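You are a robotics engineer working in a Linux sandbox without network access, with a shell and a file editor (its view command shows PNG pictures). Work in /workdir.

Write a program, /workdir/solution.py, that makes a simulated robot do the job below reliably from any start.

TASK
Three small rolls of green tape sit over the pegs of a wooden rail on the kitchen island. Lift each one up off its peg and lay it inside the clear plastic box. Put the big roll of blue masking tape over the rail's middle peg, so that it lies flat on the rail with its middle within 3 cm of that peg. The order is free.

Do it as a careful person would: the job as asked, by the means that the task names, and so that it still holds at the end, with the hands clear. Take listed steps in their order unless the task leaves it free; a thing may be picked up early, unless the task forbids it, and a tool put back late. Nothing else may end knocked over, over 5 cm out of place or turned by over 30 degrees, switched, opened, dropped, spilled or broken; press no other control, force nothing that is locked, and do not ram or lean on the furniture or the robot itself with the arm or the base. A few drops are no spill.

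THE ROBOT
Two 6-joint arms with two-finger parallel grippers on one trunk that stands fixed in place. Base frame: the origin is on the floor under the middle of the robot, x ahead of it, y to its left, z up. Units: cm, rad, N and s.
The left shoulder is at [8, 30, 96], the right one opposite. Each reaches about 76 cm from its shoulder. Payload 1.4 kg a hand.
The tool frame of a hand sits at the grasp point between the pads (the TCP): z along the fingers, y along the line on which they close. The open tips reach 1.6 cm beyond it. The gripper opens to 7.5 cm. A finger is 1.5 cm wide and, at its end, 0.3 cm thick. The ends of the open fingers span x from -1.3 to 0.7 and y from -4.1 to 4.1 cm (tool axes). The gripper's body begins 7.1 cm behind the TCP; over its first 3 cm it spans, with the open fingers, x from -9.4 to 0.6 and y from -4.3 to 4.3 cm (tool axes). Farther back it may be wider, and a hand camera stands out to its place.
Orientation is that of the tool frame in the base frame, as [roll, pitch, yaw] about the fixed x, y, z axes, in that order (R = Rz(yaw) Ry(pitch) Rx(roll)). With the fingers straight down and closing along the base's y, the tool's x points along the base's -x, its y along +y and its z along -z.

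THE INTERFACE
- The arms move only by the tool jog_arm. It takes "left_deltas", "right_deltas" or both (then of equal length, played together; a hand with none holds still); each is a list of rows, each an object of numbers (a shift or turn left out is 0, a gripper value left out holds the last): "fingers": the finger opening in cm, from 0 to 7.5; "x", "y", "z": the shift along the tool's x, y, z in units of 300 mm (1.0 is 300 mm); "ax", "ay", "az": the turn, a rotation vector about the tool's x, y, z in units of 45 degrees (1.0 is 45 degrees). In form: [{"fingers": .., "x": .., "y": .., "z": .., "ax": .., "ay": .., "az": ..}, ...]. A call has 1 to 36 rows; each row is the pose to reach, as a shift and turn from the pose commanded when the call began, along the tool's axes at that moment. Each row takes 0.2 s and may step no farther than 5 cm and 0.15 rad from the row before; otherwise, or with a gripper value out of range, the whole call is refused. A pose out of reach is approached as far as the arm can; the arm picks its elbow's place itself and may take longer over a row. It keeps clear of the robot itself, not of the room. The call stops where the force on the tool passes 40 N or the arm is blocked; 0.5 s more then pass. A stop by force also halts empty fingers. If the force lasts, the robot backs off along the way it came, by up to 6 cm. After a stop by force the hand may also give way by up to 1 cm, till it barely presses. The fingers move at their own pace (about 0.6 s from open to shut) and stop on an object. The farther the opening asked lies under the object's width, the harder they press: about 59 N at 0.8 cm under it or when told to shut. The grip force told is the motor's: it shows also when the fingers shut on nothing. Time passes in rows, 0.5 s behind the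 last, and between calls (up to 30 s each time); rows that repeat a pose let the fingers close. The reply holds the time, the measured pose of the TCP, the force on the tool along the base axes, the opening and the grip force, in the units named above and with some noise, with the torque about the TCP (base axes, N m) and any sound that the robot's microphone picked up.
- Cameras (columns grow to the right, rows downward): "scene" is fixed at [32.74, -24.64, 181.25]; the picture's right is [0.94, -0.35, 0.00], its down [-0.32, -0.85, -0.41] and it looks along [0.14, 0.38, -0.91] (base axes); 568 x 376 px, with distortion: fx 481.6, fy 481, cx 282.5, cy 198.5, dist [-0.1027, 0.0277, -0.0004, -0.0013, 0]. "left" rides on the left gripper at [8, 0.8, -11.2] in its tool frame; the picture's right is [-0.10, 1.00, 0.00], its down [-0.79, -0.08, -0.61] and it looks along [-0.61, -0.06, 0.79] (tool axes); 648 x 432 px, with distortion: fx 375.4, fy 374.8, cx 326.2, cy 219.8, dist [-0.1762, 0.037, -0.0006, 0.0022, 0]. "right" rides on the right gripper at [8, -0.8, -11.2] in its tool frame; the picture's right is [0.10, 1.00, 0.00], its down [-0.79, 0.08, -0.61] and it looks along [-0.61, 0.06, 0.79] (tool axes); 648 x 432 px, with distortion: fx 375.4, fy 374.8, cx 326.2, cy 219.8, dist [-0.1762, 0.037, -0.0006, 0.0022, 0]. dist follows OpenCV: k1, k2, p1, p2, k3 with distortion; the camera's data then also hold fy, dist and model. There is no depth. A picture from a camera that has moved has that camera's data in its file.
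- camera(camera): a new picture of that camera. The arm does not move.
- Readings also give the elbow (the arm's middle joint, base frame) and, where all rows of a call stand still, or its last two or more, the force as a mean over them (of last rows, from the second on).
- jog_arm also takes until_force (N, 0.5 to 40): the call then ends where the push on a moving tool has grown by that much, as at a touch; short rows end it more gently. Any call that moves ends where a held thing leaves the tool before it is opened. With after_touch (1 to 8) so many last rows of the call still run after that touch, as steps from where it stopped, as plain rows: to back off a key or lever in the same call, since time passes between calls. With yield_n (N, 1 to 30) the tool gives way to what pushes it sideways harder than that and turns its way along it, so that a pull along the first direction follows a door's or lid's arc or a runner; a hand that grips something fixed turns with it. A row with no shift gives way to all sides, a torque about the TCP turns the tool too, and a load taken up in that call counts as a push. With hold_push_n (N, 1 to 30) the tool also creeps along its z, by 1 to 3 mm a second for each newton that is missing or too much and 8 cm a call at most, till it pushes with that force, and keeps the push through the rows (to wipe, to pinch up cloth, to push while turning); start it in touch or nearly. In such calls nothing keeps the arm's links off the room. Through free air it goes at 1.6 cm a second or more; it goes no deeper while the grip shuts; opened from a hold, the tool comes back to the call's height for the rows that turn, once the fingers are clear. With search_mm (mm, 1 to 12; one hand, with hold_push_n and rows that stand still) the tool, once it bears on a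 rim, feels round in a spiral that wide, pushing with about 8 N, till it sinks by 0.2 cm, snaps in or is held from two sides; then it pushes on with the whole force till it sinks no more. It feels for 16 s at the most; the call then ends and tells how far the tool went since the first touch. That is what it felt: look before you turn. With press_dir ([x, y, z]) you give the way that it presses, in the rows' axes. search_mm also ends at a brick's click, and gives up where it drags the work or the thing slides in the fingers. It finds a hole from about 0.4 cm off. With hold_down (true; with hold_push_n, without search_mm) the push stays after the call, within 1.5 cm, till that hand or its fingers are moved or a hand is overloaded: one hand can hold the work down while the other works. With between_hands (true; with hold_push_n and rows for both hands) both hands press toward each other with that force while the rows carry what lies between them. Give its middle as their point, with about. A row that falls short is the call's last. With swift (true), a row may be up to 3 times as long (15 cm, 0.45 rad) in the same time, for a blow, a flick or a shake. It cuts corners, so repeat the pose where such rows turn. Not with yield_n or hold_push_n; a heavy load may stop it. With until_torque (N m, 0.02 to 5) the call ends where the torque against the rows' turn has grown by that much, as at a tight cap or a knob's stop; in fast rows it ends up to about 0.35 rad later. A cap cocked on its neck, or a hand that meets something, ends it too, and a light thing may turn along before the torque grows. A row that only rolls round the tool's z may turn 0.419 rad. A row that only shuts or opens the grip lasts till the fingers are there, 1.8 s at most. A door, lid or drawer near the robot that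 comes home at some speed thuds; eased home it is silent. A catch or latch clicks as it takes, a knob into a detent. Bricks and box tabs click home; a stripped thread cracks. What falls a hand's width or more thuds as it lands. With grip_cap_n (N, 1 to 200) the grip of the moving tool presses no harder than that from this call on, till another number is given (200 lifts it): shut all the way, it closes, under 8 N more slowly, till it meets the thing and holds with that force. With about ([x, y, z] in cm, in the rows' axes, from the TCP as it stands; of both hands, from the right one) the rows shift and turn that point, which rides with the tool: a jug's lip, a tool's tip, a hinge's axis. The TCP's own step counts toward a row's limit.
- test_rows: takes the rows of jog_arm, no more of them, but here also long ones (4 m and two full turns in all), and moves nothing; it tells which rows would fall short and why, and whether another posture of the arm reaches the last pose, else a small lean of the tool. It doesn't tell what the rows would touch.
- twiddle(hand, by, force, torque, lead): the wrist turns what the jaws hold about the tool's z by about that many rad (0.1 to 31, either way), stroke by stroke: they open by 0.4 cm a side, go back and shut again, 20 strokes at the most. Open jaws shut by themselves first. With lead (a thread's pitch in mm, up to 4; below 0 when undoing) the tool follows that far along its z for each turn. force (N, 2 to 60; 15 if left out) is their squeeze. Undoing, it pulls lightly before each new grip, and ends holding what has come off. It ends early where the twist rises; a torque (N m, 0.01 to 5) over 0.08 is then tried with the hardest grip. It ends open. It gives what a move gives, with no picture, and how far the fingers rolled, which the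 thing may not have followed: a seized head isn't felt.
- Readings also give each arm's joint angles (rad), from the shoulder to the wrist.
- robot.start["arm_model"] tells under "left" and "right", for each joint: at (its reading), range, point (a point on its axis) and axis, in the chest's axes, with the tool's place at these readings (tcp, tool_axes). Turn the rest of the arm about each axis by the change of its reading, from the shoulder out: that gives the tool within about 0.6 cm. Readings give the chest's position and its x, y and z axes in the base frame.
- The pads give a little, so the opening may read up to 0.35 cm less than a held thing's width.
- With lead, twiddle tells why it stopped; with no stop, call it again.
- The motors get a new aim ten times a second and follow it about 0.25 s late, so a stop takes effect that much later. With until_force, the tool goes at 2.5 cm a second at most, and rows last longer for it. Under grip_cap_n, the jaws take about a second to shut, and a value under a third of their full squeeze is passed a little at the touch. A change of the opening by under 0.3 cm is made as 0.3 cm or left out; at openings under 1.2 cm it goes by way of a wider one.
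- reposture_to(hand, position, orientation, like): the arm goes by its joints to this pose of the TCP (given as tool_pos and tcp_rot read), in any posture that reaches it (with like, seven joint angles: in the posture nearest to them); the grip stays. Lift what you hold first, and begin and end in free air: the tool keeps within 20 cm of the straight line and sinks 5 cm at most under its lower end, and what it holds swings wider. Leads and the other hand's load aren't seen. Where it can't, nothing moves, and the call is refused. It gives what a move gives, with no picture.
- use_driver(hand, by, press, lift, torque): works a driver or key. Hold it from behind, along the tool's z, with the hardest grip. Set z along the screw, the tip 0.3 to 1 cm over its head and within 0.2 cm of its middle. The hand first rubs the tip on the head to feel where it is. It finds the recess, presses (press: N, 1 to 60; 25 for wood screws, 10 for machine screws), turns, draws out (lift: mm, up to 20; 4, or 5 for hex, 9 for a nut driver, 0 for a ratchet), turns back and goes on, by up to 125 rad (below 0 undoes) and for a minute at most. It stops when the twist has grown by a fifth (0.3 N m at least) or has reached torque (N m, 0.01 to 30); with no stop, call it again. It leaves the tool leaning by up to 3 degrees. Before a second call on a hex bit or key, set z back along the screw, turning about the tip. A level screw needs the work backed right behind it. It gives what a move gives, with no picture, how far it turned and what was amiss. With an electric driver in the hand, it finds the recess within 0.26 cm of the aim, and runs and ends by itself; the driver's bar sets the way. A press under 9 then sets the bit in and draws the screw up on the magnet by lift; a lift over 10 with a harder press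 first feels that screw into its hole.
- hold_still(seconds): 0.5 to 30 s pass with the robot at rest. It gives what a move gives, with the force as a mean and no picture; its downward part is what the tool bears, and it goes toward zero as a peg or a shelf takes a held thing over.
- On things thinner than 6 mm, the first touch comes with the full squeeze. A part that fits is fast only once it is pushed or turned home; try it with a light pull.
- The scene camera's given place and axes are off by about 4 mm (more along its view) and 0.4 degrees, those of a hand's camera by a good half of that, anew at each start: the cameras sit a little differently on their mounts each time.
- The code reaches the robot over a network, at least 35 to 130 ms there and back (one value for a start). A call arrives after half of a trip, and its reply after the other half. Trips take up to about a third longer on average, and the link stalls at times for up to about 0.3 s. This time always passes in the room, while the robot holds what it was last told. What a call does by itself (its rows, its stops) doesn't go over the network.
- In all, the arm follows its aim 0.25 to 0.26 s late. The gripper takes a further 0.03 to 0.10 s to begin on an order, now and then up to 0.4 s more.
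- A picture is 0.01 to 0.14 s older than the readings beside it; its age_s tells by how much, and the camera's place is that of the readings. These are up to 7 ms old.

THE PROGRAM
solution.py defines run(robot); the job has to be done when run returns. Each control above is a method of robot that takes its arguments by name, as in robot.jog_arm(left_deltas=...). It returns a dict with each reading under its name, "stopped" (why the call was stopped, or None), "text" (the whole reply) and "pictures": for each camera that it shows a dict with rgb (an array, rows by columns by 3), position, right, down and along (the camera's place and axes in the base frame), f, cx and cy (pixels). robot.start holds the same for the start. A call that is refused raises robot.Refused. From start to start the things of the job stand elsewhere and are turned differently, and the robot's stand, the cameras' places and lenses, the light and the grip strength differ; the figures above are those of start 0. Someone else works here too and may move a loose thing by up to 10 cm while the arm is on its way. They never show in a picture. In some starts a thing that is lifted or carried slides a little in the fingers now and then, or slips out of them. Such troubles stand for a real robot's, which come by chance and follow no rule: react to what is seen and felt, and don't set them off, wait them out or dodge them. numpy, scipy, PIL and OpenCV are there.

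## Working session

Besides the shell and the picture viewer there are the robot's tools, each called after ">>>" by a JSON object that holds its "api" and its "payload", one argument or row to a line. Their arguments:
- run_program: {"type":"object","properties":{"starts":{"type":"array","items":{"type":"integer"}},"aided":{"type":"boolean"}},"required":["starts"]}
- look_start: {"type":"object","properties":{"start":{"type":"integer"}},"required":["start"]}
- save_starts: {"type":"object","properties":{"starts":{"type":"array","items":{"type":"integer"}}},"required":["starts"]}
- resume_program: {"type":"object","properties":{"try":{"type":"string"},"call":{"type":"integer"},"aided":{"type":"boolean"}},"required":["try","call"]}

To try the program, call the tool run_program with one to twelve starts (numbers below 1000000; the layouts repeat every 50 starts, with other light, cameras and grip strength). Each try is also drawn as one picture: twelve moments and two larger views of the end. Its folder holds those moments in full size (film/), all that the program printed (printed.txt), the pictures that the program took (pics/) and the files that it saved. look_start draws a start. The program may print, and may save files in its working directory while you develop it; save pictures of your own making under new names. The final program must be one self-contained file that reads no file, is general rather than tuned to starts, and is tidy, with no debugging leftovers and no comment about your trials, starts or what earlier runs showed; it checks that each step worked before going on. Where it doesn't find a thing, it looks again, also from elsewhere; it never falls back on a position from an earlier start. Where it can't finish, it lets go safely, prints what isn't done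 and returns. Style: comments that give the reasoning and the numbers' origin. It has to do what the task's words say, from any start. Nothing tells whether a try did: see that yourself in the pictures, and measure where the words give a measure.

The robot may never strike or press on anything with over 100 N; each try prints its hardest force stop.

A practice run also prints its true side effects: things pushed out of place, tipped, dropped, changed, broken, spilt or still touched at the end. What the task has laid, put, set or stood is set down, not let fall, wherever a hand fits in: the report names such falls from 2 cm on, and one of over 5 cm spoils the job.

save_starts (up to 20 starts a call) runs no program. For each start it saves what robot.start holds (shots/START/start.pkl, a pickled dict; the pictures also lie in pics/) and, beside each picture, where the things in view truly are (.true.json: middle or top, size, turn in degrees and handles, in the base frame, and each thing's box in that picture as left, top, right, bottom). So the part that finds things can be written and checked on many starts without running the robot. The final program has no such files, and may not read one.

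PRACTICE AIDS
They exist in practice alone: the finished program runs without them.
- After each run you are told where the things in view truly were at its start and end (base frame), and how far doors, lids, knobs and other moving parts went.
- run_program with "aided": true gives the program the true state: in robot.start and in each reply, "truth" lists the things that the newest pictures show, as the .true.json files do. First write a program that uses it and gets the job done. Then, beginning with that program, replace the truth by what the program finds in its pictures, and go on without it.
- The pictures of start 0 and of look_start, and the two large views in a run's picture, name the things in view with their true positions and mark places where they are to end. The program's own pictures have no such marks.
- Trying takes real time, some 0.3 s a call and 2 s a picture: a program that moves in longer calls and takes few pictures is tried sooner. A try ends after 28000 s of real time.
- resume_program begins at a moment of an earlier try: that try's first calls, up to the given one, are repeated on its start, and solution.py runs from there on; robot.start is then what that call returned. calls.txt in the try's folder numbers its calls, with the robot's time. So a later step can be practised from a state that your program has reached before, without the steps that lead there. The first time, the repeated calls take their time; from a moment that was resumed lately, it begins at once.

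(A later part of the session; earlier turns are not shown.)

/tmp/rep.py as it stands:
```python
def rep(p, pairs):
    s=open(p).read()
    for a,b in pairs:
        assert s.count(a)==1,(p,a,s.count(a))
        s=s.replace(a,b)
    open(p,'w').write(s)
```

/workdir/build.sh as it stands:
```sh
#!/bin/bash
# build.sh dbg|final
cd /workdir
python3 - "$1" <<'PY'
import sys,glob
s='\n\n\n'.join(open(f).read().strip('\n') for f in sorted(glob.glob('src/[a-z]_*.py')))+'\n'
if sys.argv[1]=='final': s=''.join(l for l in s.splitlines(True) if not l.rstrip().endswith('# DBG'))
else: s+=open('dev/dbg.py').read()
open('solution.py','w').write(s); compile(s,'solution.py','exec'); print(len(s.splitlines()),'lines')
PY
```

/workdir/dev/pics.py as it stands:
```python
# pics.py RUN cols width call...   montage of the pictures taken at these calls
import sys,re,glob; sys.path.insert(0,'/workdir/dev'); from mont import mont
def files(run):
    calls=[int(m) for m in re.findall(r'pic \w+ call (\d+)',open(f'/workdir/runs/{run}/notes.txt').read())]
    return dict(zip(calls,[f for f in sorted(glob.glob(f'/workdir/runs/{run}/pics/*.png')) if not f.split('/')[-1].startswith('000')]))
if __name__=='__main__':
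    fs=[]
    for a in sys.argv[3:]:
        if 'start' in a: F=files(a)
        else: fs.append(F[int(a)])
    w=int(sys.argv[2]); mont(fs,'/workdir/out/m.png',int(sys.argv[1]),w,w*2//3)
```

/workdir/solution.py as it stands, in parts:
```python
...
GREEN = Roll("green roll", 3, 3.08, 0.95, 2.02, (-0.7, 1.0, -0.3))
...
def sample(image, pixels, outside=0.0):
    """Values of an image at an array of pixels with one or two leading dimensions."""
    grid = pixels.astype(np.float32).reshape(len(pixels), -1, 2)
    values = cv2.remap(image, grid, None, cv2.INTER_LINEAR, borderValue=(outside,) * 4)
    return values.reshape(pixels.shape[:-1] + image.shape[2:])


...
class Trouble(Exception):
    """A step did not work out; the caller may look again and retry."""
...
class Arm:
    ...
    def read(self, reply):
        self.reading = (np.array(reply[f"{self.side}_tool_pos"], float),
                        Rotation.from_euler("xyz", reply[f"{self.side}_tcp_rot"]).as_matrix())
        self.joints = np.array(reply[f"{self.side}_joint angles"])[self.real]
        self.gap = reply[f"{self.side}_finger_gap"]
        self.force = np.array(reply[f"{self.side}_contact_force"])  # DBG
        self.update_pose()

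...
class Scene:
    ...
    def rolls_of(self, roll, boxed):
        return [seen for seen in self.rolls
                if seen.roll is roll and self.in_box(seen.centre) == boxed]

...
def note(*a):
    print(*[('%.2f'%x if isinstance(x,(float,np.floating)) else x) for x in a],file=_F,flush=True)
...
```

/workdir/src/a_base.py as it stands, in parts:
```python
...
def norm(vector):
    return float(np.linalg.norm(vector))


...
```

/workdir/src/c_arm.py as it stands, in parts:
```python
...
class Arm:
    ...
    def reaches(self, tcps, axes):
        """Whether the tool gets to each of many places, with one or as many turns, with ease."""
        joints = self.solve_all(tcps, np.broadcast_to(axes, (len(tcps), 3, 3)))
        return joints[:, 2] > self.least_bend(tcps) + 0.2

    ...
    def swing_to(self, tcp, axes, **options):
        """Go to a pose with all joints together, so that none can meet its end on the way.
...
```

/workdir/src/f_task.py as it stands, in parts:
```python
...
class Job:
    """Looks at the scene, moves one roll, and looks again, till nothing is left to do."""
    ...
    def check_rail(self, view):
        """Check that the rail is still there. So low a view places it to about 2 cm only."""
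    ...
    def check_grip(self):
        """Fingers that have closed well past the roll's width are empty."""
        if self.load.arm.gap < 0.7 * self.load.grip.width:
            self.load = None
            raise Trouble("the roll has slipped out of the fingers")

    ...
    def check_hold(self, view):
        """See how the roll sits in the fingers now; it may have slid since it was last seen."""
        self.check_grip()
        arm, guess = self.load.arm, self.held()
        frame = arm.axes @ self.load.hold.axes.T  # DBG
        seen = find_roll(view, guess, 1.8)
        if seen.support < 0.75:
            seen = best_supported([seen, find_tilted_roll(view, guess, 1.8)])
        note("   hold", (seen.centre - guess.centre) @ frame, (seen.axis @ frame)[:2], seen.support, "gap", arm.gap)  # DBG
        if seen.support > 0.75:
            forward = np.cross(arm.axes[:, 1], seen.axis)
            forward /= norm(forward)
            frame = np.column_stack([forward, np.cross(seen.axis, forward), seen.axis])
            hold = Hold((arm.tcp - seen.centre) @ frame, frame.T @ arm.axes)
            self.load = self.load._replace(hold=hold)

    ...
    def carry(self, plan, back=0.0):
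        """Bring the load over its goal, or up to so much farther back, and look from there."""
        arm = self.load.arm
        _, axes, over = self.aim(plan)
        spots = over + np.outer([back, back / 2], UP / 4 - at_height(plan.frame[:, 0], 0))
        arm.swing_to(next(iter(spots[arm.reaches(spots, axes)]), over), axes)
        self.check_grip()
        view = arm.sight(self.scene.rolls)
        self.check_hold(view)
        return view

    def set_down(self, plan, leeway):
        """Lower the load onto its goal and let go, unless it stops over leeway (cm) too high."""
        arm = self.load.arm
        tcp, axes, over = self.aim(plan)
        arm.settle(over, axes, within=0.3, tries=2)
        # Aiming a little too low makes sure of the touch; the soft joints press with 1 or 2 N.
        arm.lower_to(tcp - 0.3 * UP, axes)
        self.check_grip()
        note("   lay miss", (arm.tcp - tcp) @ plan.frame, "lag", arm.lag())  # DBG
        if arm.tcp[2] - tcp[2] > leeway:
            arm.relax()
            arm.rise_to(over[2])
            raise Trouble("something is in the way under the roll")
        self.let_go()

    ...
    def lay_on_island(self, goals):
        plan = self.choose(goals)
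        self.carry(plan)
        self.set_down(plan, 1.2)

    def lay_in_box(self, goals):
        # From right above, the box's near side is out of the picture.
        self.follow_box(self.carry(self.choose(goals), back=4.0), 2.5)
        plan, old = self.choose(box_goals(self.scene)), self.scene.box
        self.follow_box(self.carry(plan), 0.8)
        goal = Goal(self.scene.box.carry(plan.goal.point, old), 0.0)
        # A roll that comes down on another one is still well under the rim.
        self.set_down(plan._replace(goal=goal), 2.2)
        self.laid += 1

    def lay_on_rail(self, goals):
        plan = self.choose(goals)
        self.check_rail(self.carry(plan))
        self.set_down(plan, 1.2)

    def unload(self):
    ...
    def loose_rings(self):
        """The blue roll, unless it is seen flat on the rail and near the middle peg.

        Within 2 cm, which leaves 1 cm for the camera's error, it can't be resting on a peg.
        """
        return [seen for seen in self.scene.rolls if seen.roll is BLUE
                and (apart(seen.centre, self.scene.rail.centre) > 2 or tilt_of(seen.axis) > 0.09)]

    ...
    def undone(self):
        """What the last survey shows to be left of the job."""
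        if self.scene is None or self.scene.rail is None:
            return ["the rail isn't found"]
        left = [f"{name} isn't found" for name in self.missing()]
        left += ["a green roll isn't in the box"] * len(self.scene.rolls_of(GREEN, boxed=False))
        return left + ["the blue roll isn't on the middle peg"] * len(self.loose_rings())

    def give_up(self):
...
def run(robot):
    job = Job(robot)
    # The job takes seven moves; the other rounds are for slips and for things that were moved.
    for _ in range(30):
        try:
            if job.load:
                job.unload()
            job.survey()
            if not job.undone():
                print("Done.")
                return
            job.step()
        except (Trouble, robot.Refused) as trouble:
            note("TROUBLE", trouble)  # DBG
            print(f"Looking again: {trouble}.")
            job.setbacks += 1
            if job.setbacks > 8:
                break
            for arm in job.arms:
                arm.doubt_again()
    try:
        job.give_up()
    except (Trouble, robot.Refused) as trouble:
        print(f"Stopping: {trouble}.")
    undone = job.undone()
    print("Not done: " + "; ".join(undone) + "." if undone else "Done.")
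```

View /workdir/out/m.png

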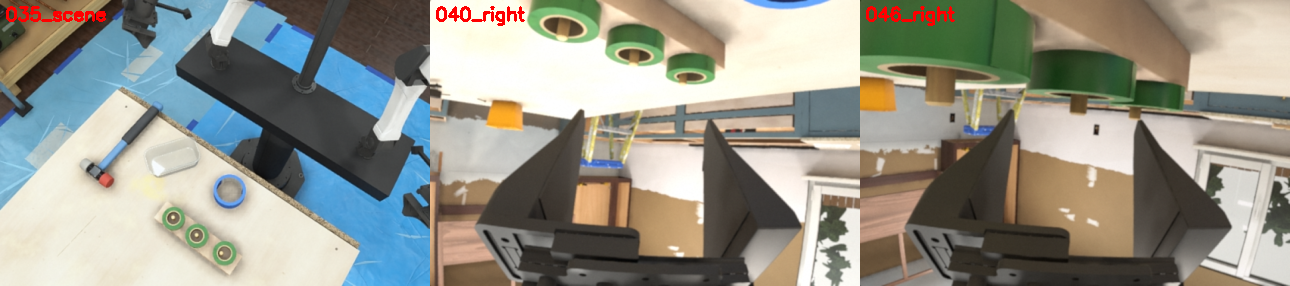

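```bash
cd /workdir && grep -n -B22 -A6 "lay miss \[0.36" runs/035_start243/notes.txt | cut -c1-150; python3 dev/pics.py 3 430 035_start243 250 253 268
```

```text
394-   confirm [49.66 28.93 90.68] [-0.09 -0.    0.11] [ 0. -0.] 1.00
395-    l 6 at [49.4  24.77 93.29] lag [0.06 0.12 0.45] F [0.4 0.1 2.2] gap 3.80  
396-    l 5 at [49.38 24.75 91.75] lag [0.08 0.09 0.47] F [0.3 0.2 1.4] gap 3.80  
397-   grasp miss [ 0.   -0.03  0.01]
398-    l 7 at [49.4  24.8  91.76] lag [0.1  0.13 0.48] F [-0.6  0.8  2. ] gap 1.19  
399-    l 19 at [49.05 24.8  98.39] lag [-0.34  0.15 -1.43] F [-1.3  0.3 -3.5] gap 1.10  
400-    l 6 at [ 48.73  24.82 100.96] lag [-0.05 -0.05 -0.85] F [ 5.  -1.3  0. ] gap 1.10  
401-    pic left call 249
402-   hold [ 0.61 -0.22 -0.88] [-0.04  0.  ] 0.60 gap 1.10
403-LAY [66.9 23.7 92.6] cost 0.20 tilt 0.00 az -25.91
404-    l 36 at [ 61.67  20.94 104.76] lag [-0.34 -0.02 -0.45] F [-7.5  0.4 -4. ] gap 1.10  
405-    l 20 at [ 64.6   20.02 100.34] lag [-0.33 -0.02  0.17] F [ 0.2 -1.4  1.4] gap 1.10  
406-    pic left call 253
407-   hold [ 1.2  -0.11 -1.08] [-0.09 -0.02] 0.73 gap 1.10
408-   rail seen [-0.2  0.4  0. ] -2.86 0.96 0.95
409-    l 3 at [64.95 20.05 99.79] lag [-0.3  -0.02 -0.21] F [-7.8  0.6 -3.1] gap 1.10  
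410-    l 2 at [64.99 20.02 99.74] lag [-0.24 -0.05 -0.63] F [ 6.3 -0.4  1.5] gap 1.10  
411-    l 6 at [64.8  20.05 96.82] lag [-0.33 -0.04 -1.55] F [ 5.8 -1.3  0.3] gap 1.10  
412-    l 6 at [65.15 20.06 96.58] lag [-0.11 -0.02 -0.11] F [ 7.2 -1.2  3.2] gap 1.10  
413-    l 5 at [65.15 20.02 96.49] lag [ 0.11 -0.05  1.22] F [-5.9  0.8  0.3] gap 1.10  
414-    l 5 at [65.22 19.98 96.39] lag [ 0.4  -0.11  2.45] F [-2.2 -0.8  4. ] gap 1.10  
415-    l 5 at [65.29 19.97 96.3 ] lag [ 0.77 -0.19  3.6 ] F [-1.8 -0.1  5.3] gap 1.10  
416:   lay miss [0.36 0.09 0.84] lag [ 0.77 -0.19  3.6 ]
417-    l 2 at [65.44 19.91 96.29] lag [ 0.25 -0.08  0.38] F [-8.1  0.4 -2.2] gap 1.10  
418-    l 5 at [65.42 19.93 96.46] lag [ 0.22 -0.06  0.54] F [-3.   0.1 -1.3] gap 2.80  
419-    l 8 at [65.12 20.02 99.44] lag [-0.11  0.03  0.49] F [-0.4 -0.2  0.2] gap 2.80  
420-    pic left call 265
421-   after release [0. 0. 0.] 0.00
422-    l 36 at [ 48.68  40.95 110.63] lag [ 0.28 -0.08 -0.41] F [8.1 1.4 6.8] gap 7.45  Traceback (most recent call last):
  File "/workdir/dev/pics.py", line 10, in <module>
    else: fs.append(F[int(a)])
                    ~^^^^^^^^
KeyError: 250
```

View /workdir/out/m.png

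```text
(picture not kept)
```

```bash
cd /workdir && python3 dev/pics.py 2 520 035_start243 249 253; cat > dev/holds.py <<'EOF'
import glob,re,numpy as np,sys
def vec(s): return np.array([float(x) for x in s.split()])
rows=[]
for d in sorted(glob.glob('/workdir/runs/03[1-5]_*')):
    kind=None;last=None;hs=[]
    for l in open(d+'/notes.txt'):
        s=l.strip(); V=[vec(x) for x in re.findall(r'\[([-\d. e]*)\]',l)]
        if s.startswith('TAKE'): kind='B' if 'blue' in s else 'w' if abs(V[1][1])>1 else 'a'; hs=[]
        if s.startswith('hold'): hs.append((V[0],float(s.split()[-3])))
        if s.startswith('lay miss') and hs: rows.append((kind,d[-3:],hs[-1][0],hs[-1][1],V[0][2],V[1][2],any(h[1]>.75 for h in hs)))
for k in 'awB':
    R=[r for r in rows if r[0]==k]; s=np.array([r[3] for r in R]); z=np.array([r[4] for r in R])
    print(k,len(R),'support pct',np.percentile(s,[0,10,25,50]).round(2),'lay miss z',np.percentile(z,[0,50,90,100]).round(2))
    for r in R:
        if r[3]<=.75: print('   ',r[1],r[2],r[3],'missz',r[4],'lag',r[5],'' if r[6] else 'never updated')
EOF
python3 dev/holds.py
```

```text
a 152 support pct [0.33 0.75 0.86 0.97] lay miss z [-0.42 -0.01  0.11  0.4 ]
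    202 [0.25 0.04 0.07] 0.63 missz -0.16 lag 0.49 never updated
    203 [-0.27 -0.02  0.41] 0.67 missz -0.29 lag 0.39 never updated
    204 [ 0.53 -0.09  0.23] 0.59 missz -0.22 lag 0.49 never updated
    204 [-1.88 -0.08  0.06] 0.5 missz -0.31 lag 0.53 
    210 [ 0.12  0.03 -0.03] 0.69 missz -0.18 lag 0.43 
    212 [-1.27  0.48  0.34] 0.33 missz -0.15 lag 1.36 never updated
    213 [ 0.06 -0.   -0.02] 0.68 missz -0.01 lag 1.78 
    219 [-1.23  0.33  0.27] 0.55 missz -0.16 lag 0.51 
    231 [ 0.3  -0.05 -0.31] 0.68 missz 0.07 lag 1.69 
    234 [-0.76 -0.09  0.11] 0.74 missz -0.03 lag 1.67 
    239 [ 0.43  0.07 -0.21] 0.75 missz -0.2 lag 0.48 
    239 [ 0.39 -0.04  0.37] 0.65 missz -0.22 lag 0.43 never updated
    242 [ 0.65 -0.2  -0.48] 0.35 missz -0.1 lag 1.75 never updated
    242 [ 0.25 -0.04  0.18] 0.59 missz -0.15 lag 0.64 never updated
    246 [-0.02  0.03  0.03] 0.65 missz -0.03 lag 1.75 
    249 [-0.09 -0.02  0.01] 0.74 missz -0.13 lag 0.66 
w 151 support pct [0.77 0.89 0.93 0.98] lay miss z [-0.31 -0.02  0.13  0.46]
B 51 support pct [0.48 0.6  0.66 0.71] lay miss z [-0.26 -0.1   0.14  0.84]
    200 [ 0.37 -0.21  0.06] 0.69 missz 0.01 lag 1.65 never updated
    203 [ 0.48 -0.34  0.01] 0.7 missz 0.01 lag 1.65 never updated
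    204 [ 0.53  0.15 -0.03] 0.73 missz -0.18 lag 0.38 never updated
    205 [ 0.37 -0.27 -0.01] 0.67 missz 0.25 lag 1.96 never updated
    206 [ 0.21 -0.27  0.45] 0.72 missz -0.24 lag -0.08 never updated
    207 [-0.16  0.48  0.28] 0.74 missz -0.26 lag -1.25 never updated
    208 [-0.02 -0.6   0.  ] 0.66 missz -0.09 lag 1.69 never updated
    209 [ 0.74 -0.24 -0.2 ] 0.74 missz 0.08 lag 1.72 never updated
    210 [ 0.28  0.3  -0.21] 0.73 missz 0.07 lag 1.66 never updated
    211 [ 0.69  0.21 -0.09] 0.67 missz -0.18 lag 0.56 never updated
    212 [0.43 0.18 0.01] 0.54 missz -0.21 lag -1.42 never updated
    213 [ 0.43 -0.33  0.17] 0.66 missz -0.18 lag -1.29 never updated
    215 [-0.2  -0.53  0.15] 0.68 missz -0.17 lag 1.03 never updated
    216 [ 0.07 -0.44  0.06] 0.61 missz -0.12 lag 1.76 never updated
    217 [-0.22 -0.29  0.14] 0.68 missz -0.17 lag -1.54 never updated
    218 [0.   0.14 0.28] 0.56 missz -0.19 lag 0.43 never updated
    219 [ 0.15 -0.25 -0.02] 0.7 missz -0.05 lag 1.74 never updated
    220 [ 0.39 -0.34  0.  ] 0.74 missz -0.09 lag 1.63 never updated
    221 [ 0.1   0.02 -0.  ] 0.72 missz -0.11 lag 1.55 
    222 [0.15 0.55 0.06] 0.65 missz -0.05 lag 1.64 never updated
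    223 [ 0.4   0.12 -0.07] 0.75 missz -0.12 lag 1.66 never updated
    224 [ 0.19 -0.22  0.09] 0.69 missz -0.11 lag 1.78 never updated
    225 [ 0.59  0.41 -0.2 ] 0.67 missz 0.17 lag 1.76 never updated
    226 [0.28 0.41 0.05] 0.71 missz -0.1 lag 1.72 never updated
    227 [-0.09 -0.49  0.1 ] 0.72 missz -0.07 lag 1.65 never updated
    229 [-0.14 -0.54  0.14] 0.6 missz -0.1 lag 1.82 never updated
    230 [ 0.22 -0.4  -0.03] 0.64 missz 0.06 lag 1.89 never updated
    232 [0.14 0.49 0.26] 0.7 missz -0.18 lag 0.66 never updated
    233 [0.32 0.17 0.22] 0.7 missz -0.11 lag 1.66 never updated
    236 [ 0.02  0.04 -0.05] 0.69 missz 0.1 lag 1.91 
    237 [-0.3   0.47  0.37] 0.64 missz -0.26 lag -1.24 never updated
    238 [-0.12 -0.53  0.41] 0.65 missz -0.16 lag 0.7 never updated
    239 [ 0.26 -0.21 -0.47] 0.48 missz 0.37 lag 2.39 never updated
    240 [ 0.44 -0.57  0.04] 0.71 missz 0.48 lag 2.83 never updated
    241 [ 0.58  0.06 -0.1 ] 0.51 missz -0.17 lag -0.28 
    242 [ 0.23 -0.19  0.15] 0.73 missz -0.24 lag -1.19 never updated
    243 [ 1.2  -0.11 -1.08] 0.73 missz 0.84 lag 3.6 never updated
    244 [-0.   -0.29  0.07] 0.56 missz -0.05 lag 1.81 never updated
    246 [-0.14  0.08  0.02] 0.73 missz 0.02 lag 1.78 
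    248 [0.04 0.43 0.16] 0.73 missz -0.1 lag 1.7 never updated
```

View /workdir/out/m.png

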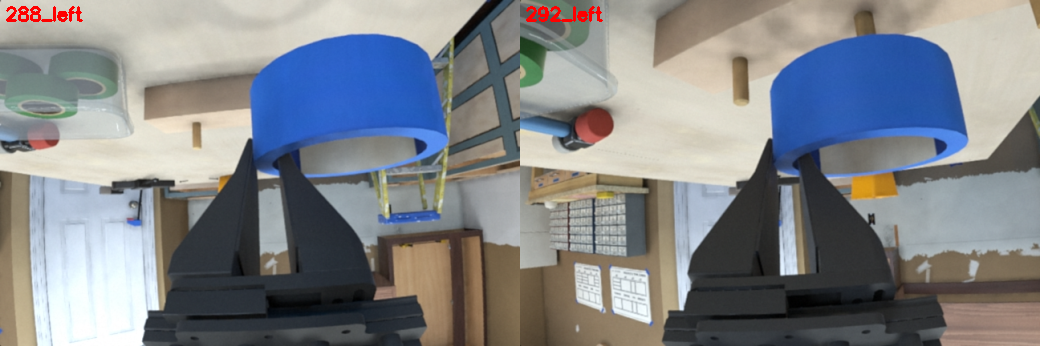

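```bash
cd /workdir && python3 - <<'EOF'
import glob,re,numpy as np
def vec(s): return np.array([float(x) for x in s.split()])
R=[]
for d in sorted(glob.glob('/workdir/runs/0[23]*_*')):
    if int(d.split('/')[-1][:3])<29: continue
    for l in open(d+'/notes.txt'):
        s=l.strip(); V=[vec(x) for x in re.findall(r'\[([-\d. e]*)\]',l)]
        if s.startswith('TAKE'): kind='B' if 'blue' in s else 'w' if abs(V[1][1])>1 else 'a'
        if s.startswith('hold'): R.append((kind,d[-12:],V[0],V[1],float(s.split()[-3])))
for k in 'awB':
  for lo,hi in ((0,.5),(.5,.6),(.6,.75),(.75,1.01)):
    X=[r for r in R if r[0]==k and lo<r[4]<=hi]
    if X: print(k,lo,hi,len(X),'shift',np.percentile([np.linalg.norm(r[2]) for r in X],[50,90,100]).round(2),'tilt',np.percentile([np.linalg.norm(r[3]) for r in X],[50,90,100]).round(2))
for r in R:
    if .6<r[4]<=.75 and (np.linalg.norm(r[2])>.85 or np.linalg.norm(r[3])>.12): print(r)
EOF
```

```text
a 0 0.5 3 shift [1.4  1.79 1.88] tilt [0.1  0.2  0.23]
a 0.5 0.6 6 shift [0.32 0.94 1.3 ] tilt [0.02 0.07 0.08]
a 0.6 0.75 33 shift [0.26 0.48 0.77] tilt [0.01 0.06 0.08]
a 0.75 1.01 362 shift [0.16 0.38 1.67] tilt [0.   0.02 0.14]
w 0.6 0.75 2 shift [0.05 0.06 0.06] tilt [0.03 0.04 0.04]
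w 0.75 1.01 596 shift [0.07 0.24 0.93] tilt [0.   0.02 0.28]
B 0 0.5 1 shift [0.58 0.58 0.58] tilt [0.04 0.04 0.04]
B 0.5 0.6 12 shift [0.48 0.59 1.09] tilt [0.01 0.04 0.06]
B 0.6 0.75 92 shift [0.5  0.71 1.62] tilt [0.03 0.06 0.11]
B 0.75 1.01 35 shift [0.45 0.66 1.18] tilt [0.03 0.05 0.07]
('B', '030_start147', array([ 0.8 ,  0.2 , -0.34]), array([-0.11,  0.  ]), 0.69)
('B', '031_start206', array([-0.17, -0.72,  0.67]), array([ 0.  , -0.03]), 0.66)
('B', '031_start209', array([ 0.91, -0.19, -0.24]), array([-0.01, -0.01]), 0.73)
('B', '035_start243', array([ 1.2 , -0.11, -1.08]), array([-0.09, -0.02]), 0.73)
```

```bash
cd /workdir && python3 - <<'EOF'
import sys; sys.path.insert(0,'/tmp')
from rep import rep
rep('/workdir/src/f_task.py',[
('''        if seen.support > 0.75:
            forward =''','''        # A fair fit is good to about 5 mm, so it counts only where it shows a larger slide.
        if seen.support > (0.6 if norm(seen.centre - guess.centre) > 0.8 else 0.75):
            forward ='''),
('''        arm.swing_to(next(iter(spots[arm.reaches(spots, axes)]), over), axes)
        self.check_grip()
''','''        try:
            arm.swing_to(next(iter(spots[arm.reaches(spots, axes)]), over), axes)
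        finally:
            self.check_grip()               # a roll that slips out also stops the arm
'''),
('''    def set_down(self, plan, leeway):
        """Lower the load onto its goal and let go, unless it stops over leeway (cm) too high."""
        arm = self.load.arm
''','''    def set_down(self, plan, leeway=0.25):
        """Lower the load onto its goal and let go, unless it stops too high.

        The roll may have slid down in the fingers by half its height; leeway comes on top.
        """
        arm, roll, _, _ = self.load
'''),
("if arm.tcp[2] - tcp[2] > leeway:","if arm.tcp[2] - tcp[2] > roll.half + leeway:"),
('''        self.carry(plan)
        self.set_down(plan, 1.2)
''','''        self.carry(plan)
        self.set_down(plan)
'''),
("self.set_down(plan._replace(goal=goal), 2.2)","self.set_down(plan._replace(goal=goal), leeway=1.25)"),
('''        self.check_rail(self.carry(plan))
        self.set_down(plan, 1.2)
''','''        self.check_rail(self.carry(plan))
        self.set_down(plan)
'''),
])
EOF
./build.sh final && python3 dev/lint.py; ./build.sh dbg
```

```text
1762 lines
1819 lines
```

>>> {"api": "run_program", "payload": {
  "starts": [243,239,223,200]
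}}

```text
start 243: the program ran to its end; ended at 682 s after 284 calls; force stops 0; side effects: none; picture: runs/036_start243/film.png
truly, at the start (base frame, cm): insulating tape middle [67.0, 32.4, 93.5], turned -90.0 degrees; food box top [55.2, 5.5, 89.2], turned 66.0 degrees; insulating tape middle [67.0, 16.4, 93.5], turned -90.0 degrees; insulating tape middle [67.0, 24.4, 93.5], turned -90.0 degrees; masking tape roll middle [49.8, 29.5, 90.6], turned 62.0 degrees; dowelled rail middle [67.0, 24.4, 90.7], turned -90.0 degrees; food box middle [55.2, 5.5, 91.8], turned 66.0 degrees; dowel 1 middle [67.0, 32.4, 93.8], slid to 0.0 (shut -0.1, open 1.5); dowel 2 middle [67.0, 24.4, 93.8], slid to 0.0 (shut -0.1, open 1.5); soft-face mallet middle [55.5, -12.1, 90.6], turned 0.0 degrees; dowel 3 middle [67.0, 16.4, 93.8], slid to 0.0 (shut -0.1, open 1.5)
truly, at the end (base frame, cm): insulating tape middle [56.9, 8.9, 90.1], turned -76.0 degrees; food box top [55.4, 5.6, 89.2], turned 68.0 degrees; insulating tape middle [55.6, 5.4, 92.0], turned -113.0 degrees; insulating tape middle [54.3, 2.2, 90.1], turned -85.0 degrees; masking tape roll middle [67.5, 24.5, 94.4], turned 80.0 degrees; dowelled rail middle [67.0, 24.4, 90.7], turned -90.0 degrees
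truly, parts that move: dowel 1 slides from -1 (shut) to 15 (open) mm: 0 at the start, 0 to 0 on the way, 0 at the end; dowel 2 slides from -1 (shut) to 15 (open) mm: 0 at the start, 0 to 0 on the way, 0 at the end; dowel 3 slides from -1 (shut) to 15 (open) mm: 0 at the start, 0 to 0 on the way, 0 at the end; near island cabinet top drawer slides from 0 (shut) to 460 (open) mm: 0 at the start, 0 to 0 on the way, 0 at the end
Looking again: the green roll isn't where it was expected.
Done.

start 239: the program ran to its end; ended at 639 s after 266 calls; force stops 0; side effects: none; picture: runs/036_start239/film.png
truly, at the start (base frame, cm): insulating tape middle [62.0, 9.9, 93.5], turned -90.0 degrees; food box top [47.7, -18.0, 89.2], turned 145.0 degrees; insulating tape middle [62.0, -6.1, 93.5], turned -90.0 degrees; insulating tape middle [62.0, 1.9, 93.5], turned -90.0 degrees; masking tape roll middle [45.8, 1.5, 90.6], turned -137.0 degrees; dowelled rail middle [62.0, 1.9, 90.7], turned -90.0 degrees; food box middle [47.7, -18.0, 91.8], turned 145.0 degrees; soft-face mallet middle [50.5, -34.6, 90.6], turned 0.0 degrees; dowel 3 middle [62.0, -6.1, 93.8], slid to 0.0 (shut -0.1, open 1.5); dowel 1 middle [62.0, 9.9, 93.8], slid to 0.0 (shut -0.1, open 1.5); dowel 2 middle [62.0, 1.9, 93.8], slid to 0.0 (shut -0.1, open 1.5)
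truly, at the end (base frame, cm): insulating tape middle [50.9, -19.9, 90.1], turned -50.0 degrees; food box top [47.7, -18.0, 89.2], turned 145.0 degrees; insulating tape middle [45.1, -16.0, 90.1], turned -26.0 degrees; insulating tape middle [48.0, -18.1, 92.0], turned -140.0 degrees; masking tape roll middle [62.3, 1.9, 94.4], turned -147.0 degrees; dowelled rail middle [62.0, 1.9, 90.7], turned -90.0 degrees; food box middle [47.7, -18.0, 91.8], turned 145.0 degrees; soft-face mallet middle [50.5, -34.6, 90.6], turned 0.0 degrees
truly, parts that move: dowel 3 slides from -1 (shut) to 15 (open) mm: 0 at the start, 0 to 0 on the way, 0 at the end; dowel 1 slides from -1 (shut) to 15 (open) mm: 0 at the start, 0 to 0 on the way, 0 at the end; dowel 2 slides from -1 (shut) to 15 (open) mm: 0 at the start, 0 to 0 on the way, 0 at the end
Done.

start 223: the program ran to its end; ended at 689 s after 317 calls; force stops 0; side effects: none; picture: runs/036_start223/film.png
truly, at the start (base frame, cm): insulating tape middle [62.0, 37.1, 93.5], turned -90.0 degrees; food box top [46.5, 16.4, 89.2], turned -12.0 degrees; insulating tape middle [62.0, 21.1, 93.5], turned -90.0 degrees; insulating tape middle [62.0, 29.1, 93.5], turned -90.0 degrees; masking tape roll middle [50.0, 31.2, 90.6], turned -83.0 degrees; dowelled rail middle [62.0, 29.1, 90.7], turned -90.0 degrees; food box middle [46.5, 16.4, 91.8], turned -12.0 degrees; dowel 2 middle [62.0, 29.1, 93.8], slid to 0.0 (shut -0.1, open 1.5); dowel 1 middle [62.0, 37.1, 93.8], slid to 0.0 (shut -0.1, open 1.5); dowel 3 middle [62.0, 21.1, 93.8], slid to 0.0 (shut -0.1, open 1.5); soft-face mallet middle [50.5, -7.4, 90.6], turned 0.0 degrees; near island cabinet top drawer middle [68.8, 19.8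, 76.4], slid to 0.0 (shut 0.0, open 46.0)
truly, at the end (base frame, cm): insulating tape middle [50.2, 15.5, 90.1], turned -109.0 degrees; food box top [46.5, 16.4, 89.2], turned -12.0 degrees; insulating tape middle [46.6, 16.2, 92.0], turned -140.0 degrees; insulating tape middle [43.1, 17.3, 90.1], turned -143.0 degrees; masking tape roll middle [61.8, 29.4, 94.4], turned -73.0 degrees; dowelled rail middle [62.0, 29.1, 90.7], turned -90.0 degrees; food box middle [46.5, 16.4, 91.8], turned -12.0 degrees; dowel 1 middle [62.0, 37.1, 93.8], slid to 0.0 (shut -0.1, open 1.5); dowel 2 middle [62.0, 29.1, 93.8], slid to 0.0 (shut -0.1, open 1.5)
truly, parts that move: dowel 2 slides from -1 (shut) to 15 (open) mm: 0 at the start, 0 to 0 on the way, 0 at the end; dowel 1 slides from -1 (shut) to 15 (open) mm: 0 at the start, 0 to 0 on the way, 0 at the end; dowel 3 slides from -1 (shut) to 15 (open) mm: 0 at the start, 0 to 0 on the way, 0 at the end; near island cabinet top drawer slides from 0 (shut) to 460 (open) mm: 0 at the start, 0 to 0 on the way, 0 at the end
Looking again: the box isn't where it was expected.
Done.

start 200: the program ran to its end; ended at 654 s after 278 calls; force stops 0; side effects: none; picture: runs/036_start200/film.png
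truly, at the start (base frame, cm): insulating tape middle [62.0, 19.8, 93.5], turned -90.0 degrees; food box top [47.1, -6.8, 89.2], turned -104.0 degrees; insulating tape middle [62.0, 3.8, 93.5], turned -90.0 degrees; insulating tape middle [62.0, 11.8, 93.5], turned -90.0 degrees; masking tape roll middle [47.3, 15.0, 90.6], turned 176.0 degrees; dowelled rail middle [62.0, 11.8, 90.7], turned -90.0 degrees; food box middle [47.1, -6.8, 91.8], turned -104.0 degrees; soft-face mallet middle [50.6, -23.9, 90.6], turned -3.0 degrees; dowel 1 middle [62.0, 19.8, 93.8], slid to 0.0 (shut -0.1, open 1.5); dowel 2 middle [62.0, 11.8, 93.8], slid to 0.0 (shut -0.1, open 1.5); dowel 3 middle [62.0, 3.8, 93.8], slid to 0.0 (shut -0.1, open 1.5)
truly, at the end (base frame, cm): insulating tape middle [48.4, -3.3, 90.1], turned -63.0 degrees; food box top [47.3, -7.0, 89.2], turned -104.0 degrees; insulating tape middle [47.8, -6.9, 92.0], turned -110.0 degrees; insulating tape middle [46.7, -10.4, 90.1], turned -78.0 degrees; masking tape roll middle [61.9, 11.1, 94.4], turned 166.0 degrees; dowelled rail middle [62.0, 11.8, 90.7], turned -90.0 degrees; soft-face mallet middle [50.6, -23.9, 90.6], turned -3.0 degrees
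truly, parts that move: dowel 1 slides from -1 (shut) to 15 (open) mm: 0 at the start, 0 to 0 on the way, 0 at the end; dowel 2 slides from -1 (shut) to 15 (open) mm: 0 at the start, 0 to 0 on the way, 0 at the end; dowel 3 slides from -1 (shut) to 15 (open) mm: 0 at the start, 0 to 0 on the way, 0 at the end
Done.
```

```bash
cd /workdir && python3 - <<'EOF'
import sys; sys.path.insert(0,'/tmp')
from rep import rep
rep('/workdir/src/f_task.py',[
('''    job = Job(robot)
''','''    job = Job(robot)
    # A fit to a useless picture can end in a numerical error; that is a setback like any other.
    failures = (Trouble, robot.Refused, ValueError, cv2.error)
'''),
('''        except (Trouble, robot.Refused) as trouble:
            note("TROUBLE"''','''        except failures as trouble:
            note("TROUBLE"'''),
('''    except (Trouble, robot.Refused) as trouble:
        print(f"Stopping''','''    except failures as trouble:
        print(f"Stopping'''),
])
EOF
./build.sh dbg && cat >> solution.py <<'EOF'
_run2=run
def run(robot):
    global search_box
    y=[x['centre'][1] for x in robot.start['truth'] if x['name']=='dowelled rail' and 'centre' in x][0]
    if y>0:
        def bad(self,plan,leeway=0): raise Trouble('injected: cannot set down')
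        Job.set_down=bad
    else:
        sb=search_box
        search_box=lambda *a:(sb(*a)[0],0.0)
    _run2(robot)
EOF
python3 -c "compile(open('/workdir/solution.py').read(),'s','exec')"
```

```text
1821 lines
```

>>> {"api": "run_program", "payload": {
  "starts": [300,303],
  "aided": true
}}

```text
start 300: the program ran to its end; ended at 231 s after 78 calls; force stops 0; side effects: none; picture: runs/037_start300/film.png
truly, at the start (base frame, cm): insulating tape middle [62.0, 19.8, 93.5], turned -90.0 degrees; food box top [47.1, -6.8, 89.2], turned -104.0 degrees; insulating tape middle [62.0, 3.8, 93.5], turned -90.0 degrees; insulating tape middle [62.0, 11.8, 93.5], turned -90.0 degrees; masking tape roll middle [47.3, 15.0, 90.6], turned 176.0 degrees; dowelled rail middle [62.0, 11.8, 90.7], turned -90.0 degrees; food box middle [47.1, -6.8, 91.8], turned -104.0 degrees; soft-face mallet middle [50.6, -24.3, 90.6], turned -1.0 degrees; dowel 1 middle [62.0, 19.8, 93.8], slid to 0.0 (shut -0.1, open 1.5); dowel 2 middle [62.0, 11.8, 93.8], slid to 0.0 (shut -0.1, open 1.5); dowel 3 middle [62.0, 3.8, 93.8], slid to 0.0 (shut -0.1, open 1.5)
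truly, at the end (base frame, cm): insulating tape middle [53.2, 5.4, 89.7], turned -104.0 degrees; food box top [47.1, -6.8, 89.2], turned -104.0 degrees; insulating tape middle [62.0, 3.8, 93.5], turned -90.0 degrees; insulating tape middle [62.0, 11.8, 93.5], turned -90.0 degrees; masking tape roll middle [47.3, 15.0, 90.6], turned 176.0 degrees; dowelled rail middle [62.0, 11.8, 90.7], turned -90.0 degrees; soft-face mallet middle [50.6, -24.3, 90.6], turned -1.0 degrees
truly, parts that move: dowel 1 slides from -1 (shut) to 15 (open) mm: 0 at the start, 0 to 0 on the way, 0 at the end; dowel 2 slides from -1 (shut) to 15 (open) mm: 0 at the start, 0 to 0 on the way, 0 at the end; dowel 3 slides from -1 (shut) to 15 (open) mm: 0 at the start, 0 to 0 on the way, 0 at the end
Looking again: injected: cannot set down.
Looking again: injected: cannot set down.
Looking again: injected: cannot set down.
Looking again: injected: cannot set down.
Looking again: injected: cannot set down.
Looking again: injected: cannot set down.
Looking again: injected: cannot set down.
Looking again: injected: cannot set down.
Looking again: injected: cannot set down.
Not done: a green roll isn't in the box; a green roll isn't in the box; a green roll isn't in the box; the blue roll isn't on the middle peg.

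start 303: the program ran to its end; ended at 922 s after 254 calls; force stops 0; side effects: none; picture: runs/037_start303/film.png
truly, at the start (base frame, cm): insulating tape middle [62.0, 6.7, 93.5], turned -90.0 degrees; food box top [45.0, -21.6, 89.2], turned -22.0 degrees; insulating tape middle [62.0, -9.3, 93.5], turned -90.0 degrees; insulating tape middle [62.0, -1.3, 93.5], turned -90.0 degrees; masking tape roll middle [47.5, -5.9, 90.6], turned 140.0 degrees; dowelled rail middle [62.0, -1.3, 90.7], turned -90.0 degrees; food box middle [45.0, -21.6, 91.8], turned -22.0 degrees; soft-face mallet middle [50.6, -37.0, 90.6], turned -3.0 degrees; dowel 1 middle [62.0, 6.7, 93.8], slid to 0.0 (shut -0.1, open 1.5); dowel 3 middle [62.0, -9.3, 93.8], slid to 0.0 (shut -0.1, open 1.5); dowel 2 middle [62.0, -1.3, 93.8], slid to 0.0 (shut -0.1, open 1.5)
truly, at the end (base frame, cm): insulating tape middle [62.0, 6.7, 93.5], turned -90.0 degrees; food box top [45.0, -21.6, 89.2], turned -22.0 degrees; insulating tape middle [62.0, -9.3, 93.5], turned -90.0 degrees; insulating tape middle [62.0, -1.3, 93.5], turned -90.0 degrees; masking tape roll middle [47.5, -5.9, 90.6], turned 140.0 degrees; dowelled rail middle [62.0, -1.3, 90.7], turned -90.0 degrees; food box middle [45.0, -21.6, 91.8], turned -22.0 degrees; soft-face mallet middle [50.6, -37.0, 90.6], turned -3.0 degrees
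truly, parts that move: dowel 1 slides from -1 (shut) to 15 (open) mm: 0 at the start, 0 to 0 on the way, 0 at the end; dowel 3 slides from -1 (shut) to 15 (open) mm: 0 at the start, 0 to 0 on the way, 0 at the end; dowel 2 slides from -1 (shut) to 15 (open) mm: 0 at the start, 0 to 0 on the way, 0 at the end
Looking again: no move can be made.
Looking again: no move can be made.
Looking again: no move can be made.
Looking again: no move can be made.
Looking again: no move can be made.
Looking again: no move can be made.
Looking again: no move can be made.
Looking again: no move can be made.
Looking again: no move can be made.
Not done: the box isn't found; a green roll isn't in the box; a green roll isn't in the box; a green roll isn't in the box; the blue roll isn't on the middle peg.
```

```bash
cd /workdir && python3 - <<'EOF'
import sys; sys.path.insert(0,'/tmp')
from rep import rep
rep('/workdir/src/f_task.py',[
('''        left += ["a green roll isn't in the box"] * len(self.scene.rolls_of(GREEN, boxed=False))
        return left + ["the blue roll isn't on the middle peg"] * len(self.loose_rings())
''','''        outside = len(self.scene.rolls_of(GREEN, boxed=False))
        if outside:
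            left.append(f"the box lacks {outside} of the green rolls")
        if self.loose_rings():
            left.append("the blue roll isn't on the middle peg")
        return left
'''),
])
EOF
./build.sh final && python3 dev/lint.py; md5sum solution.py; tail -52 solution.py; python3 -c "
import random
r=random.SystemRandom(); L=r.sample(range(50),12); print([50*r.randrange(20,19999)+l for l in L], L)"
```

```text
1768 lines
2de9ccd53f46932f22da91caee211dc2  solution.py
        self.take(target, grip, goals, plan)
        lay(goals)
        self.setbacks, self.staged = 0, self.staged + 1 if lay == self.lay_on_island else 0

    def undone(self):
        """What the last survey shows to be left of the job."""
        if self.scene is None or self.scene.rail is None:
            return ["the rail isn't found"]
        left = [f"{name} isn't found" for name in self.missing()]
        outside = len(self.scene.rolls_of(GREEN, boxed=False))
        if outside:
            left.append(f"the box lacks {outside} of the green rolls")
        if self.loose_rings():
            left.append("the blue roll isn't on the middle peg")
        return left

    def give_up(self):
        """Lower what is still held till it rests, let go, and take both hands clear."""
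        if self.load:
            arm = self.load.arm
            arm.lower_to(at_height(arm.tcp, TABLE + 1), arm.axes)
            self.let_go()
        self.survey()


def run(robot):
    job = Job(robot)
    # A fit to a useless picture can end in a numerical error; that is a setback like any other.
    failures = (Trouble, robot.Refused, ValueError, cv2.error)
    # The job takes seven moves; the other rounds are for slips and for things that were moved.
    for _ in range(30):
        try:
            if job.load:
                job.unload()
            job.survey()
            if not job.undone():
                print("Done.")
                return
            job.step()
        except failures as trouble:
            print(f"Looking again: {trouble}.")
            job.setbacks += 1
            if job.setbacks > 8:
                break
            for arm in job.arms:
                arm.doubt_again()
    try:
        job.give_up()
    except failures as trouble:
        print(f"Stopping: {trouble}.")
    undone = job.undone()
    print("Not done: " + "; ".join(undone) + "." if undone else "Done.")
[483536, 212388, 827476, 170616, 255975, 452153, 643735, 481461, 972232, 884869, 298412, 966957] [36, 38, 26, 16, 25, 3, 35, 11, 32, 19, 12, 7]
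```

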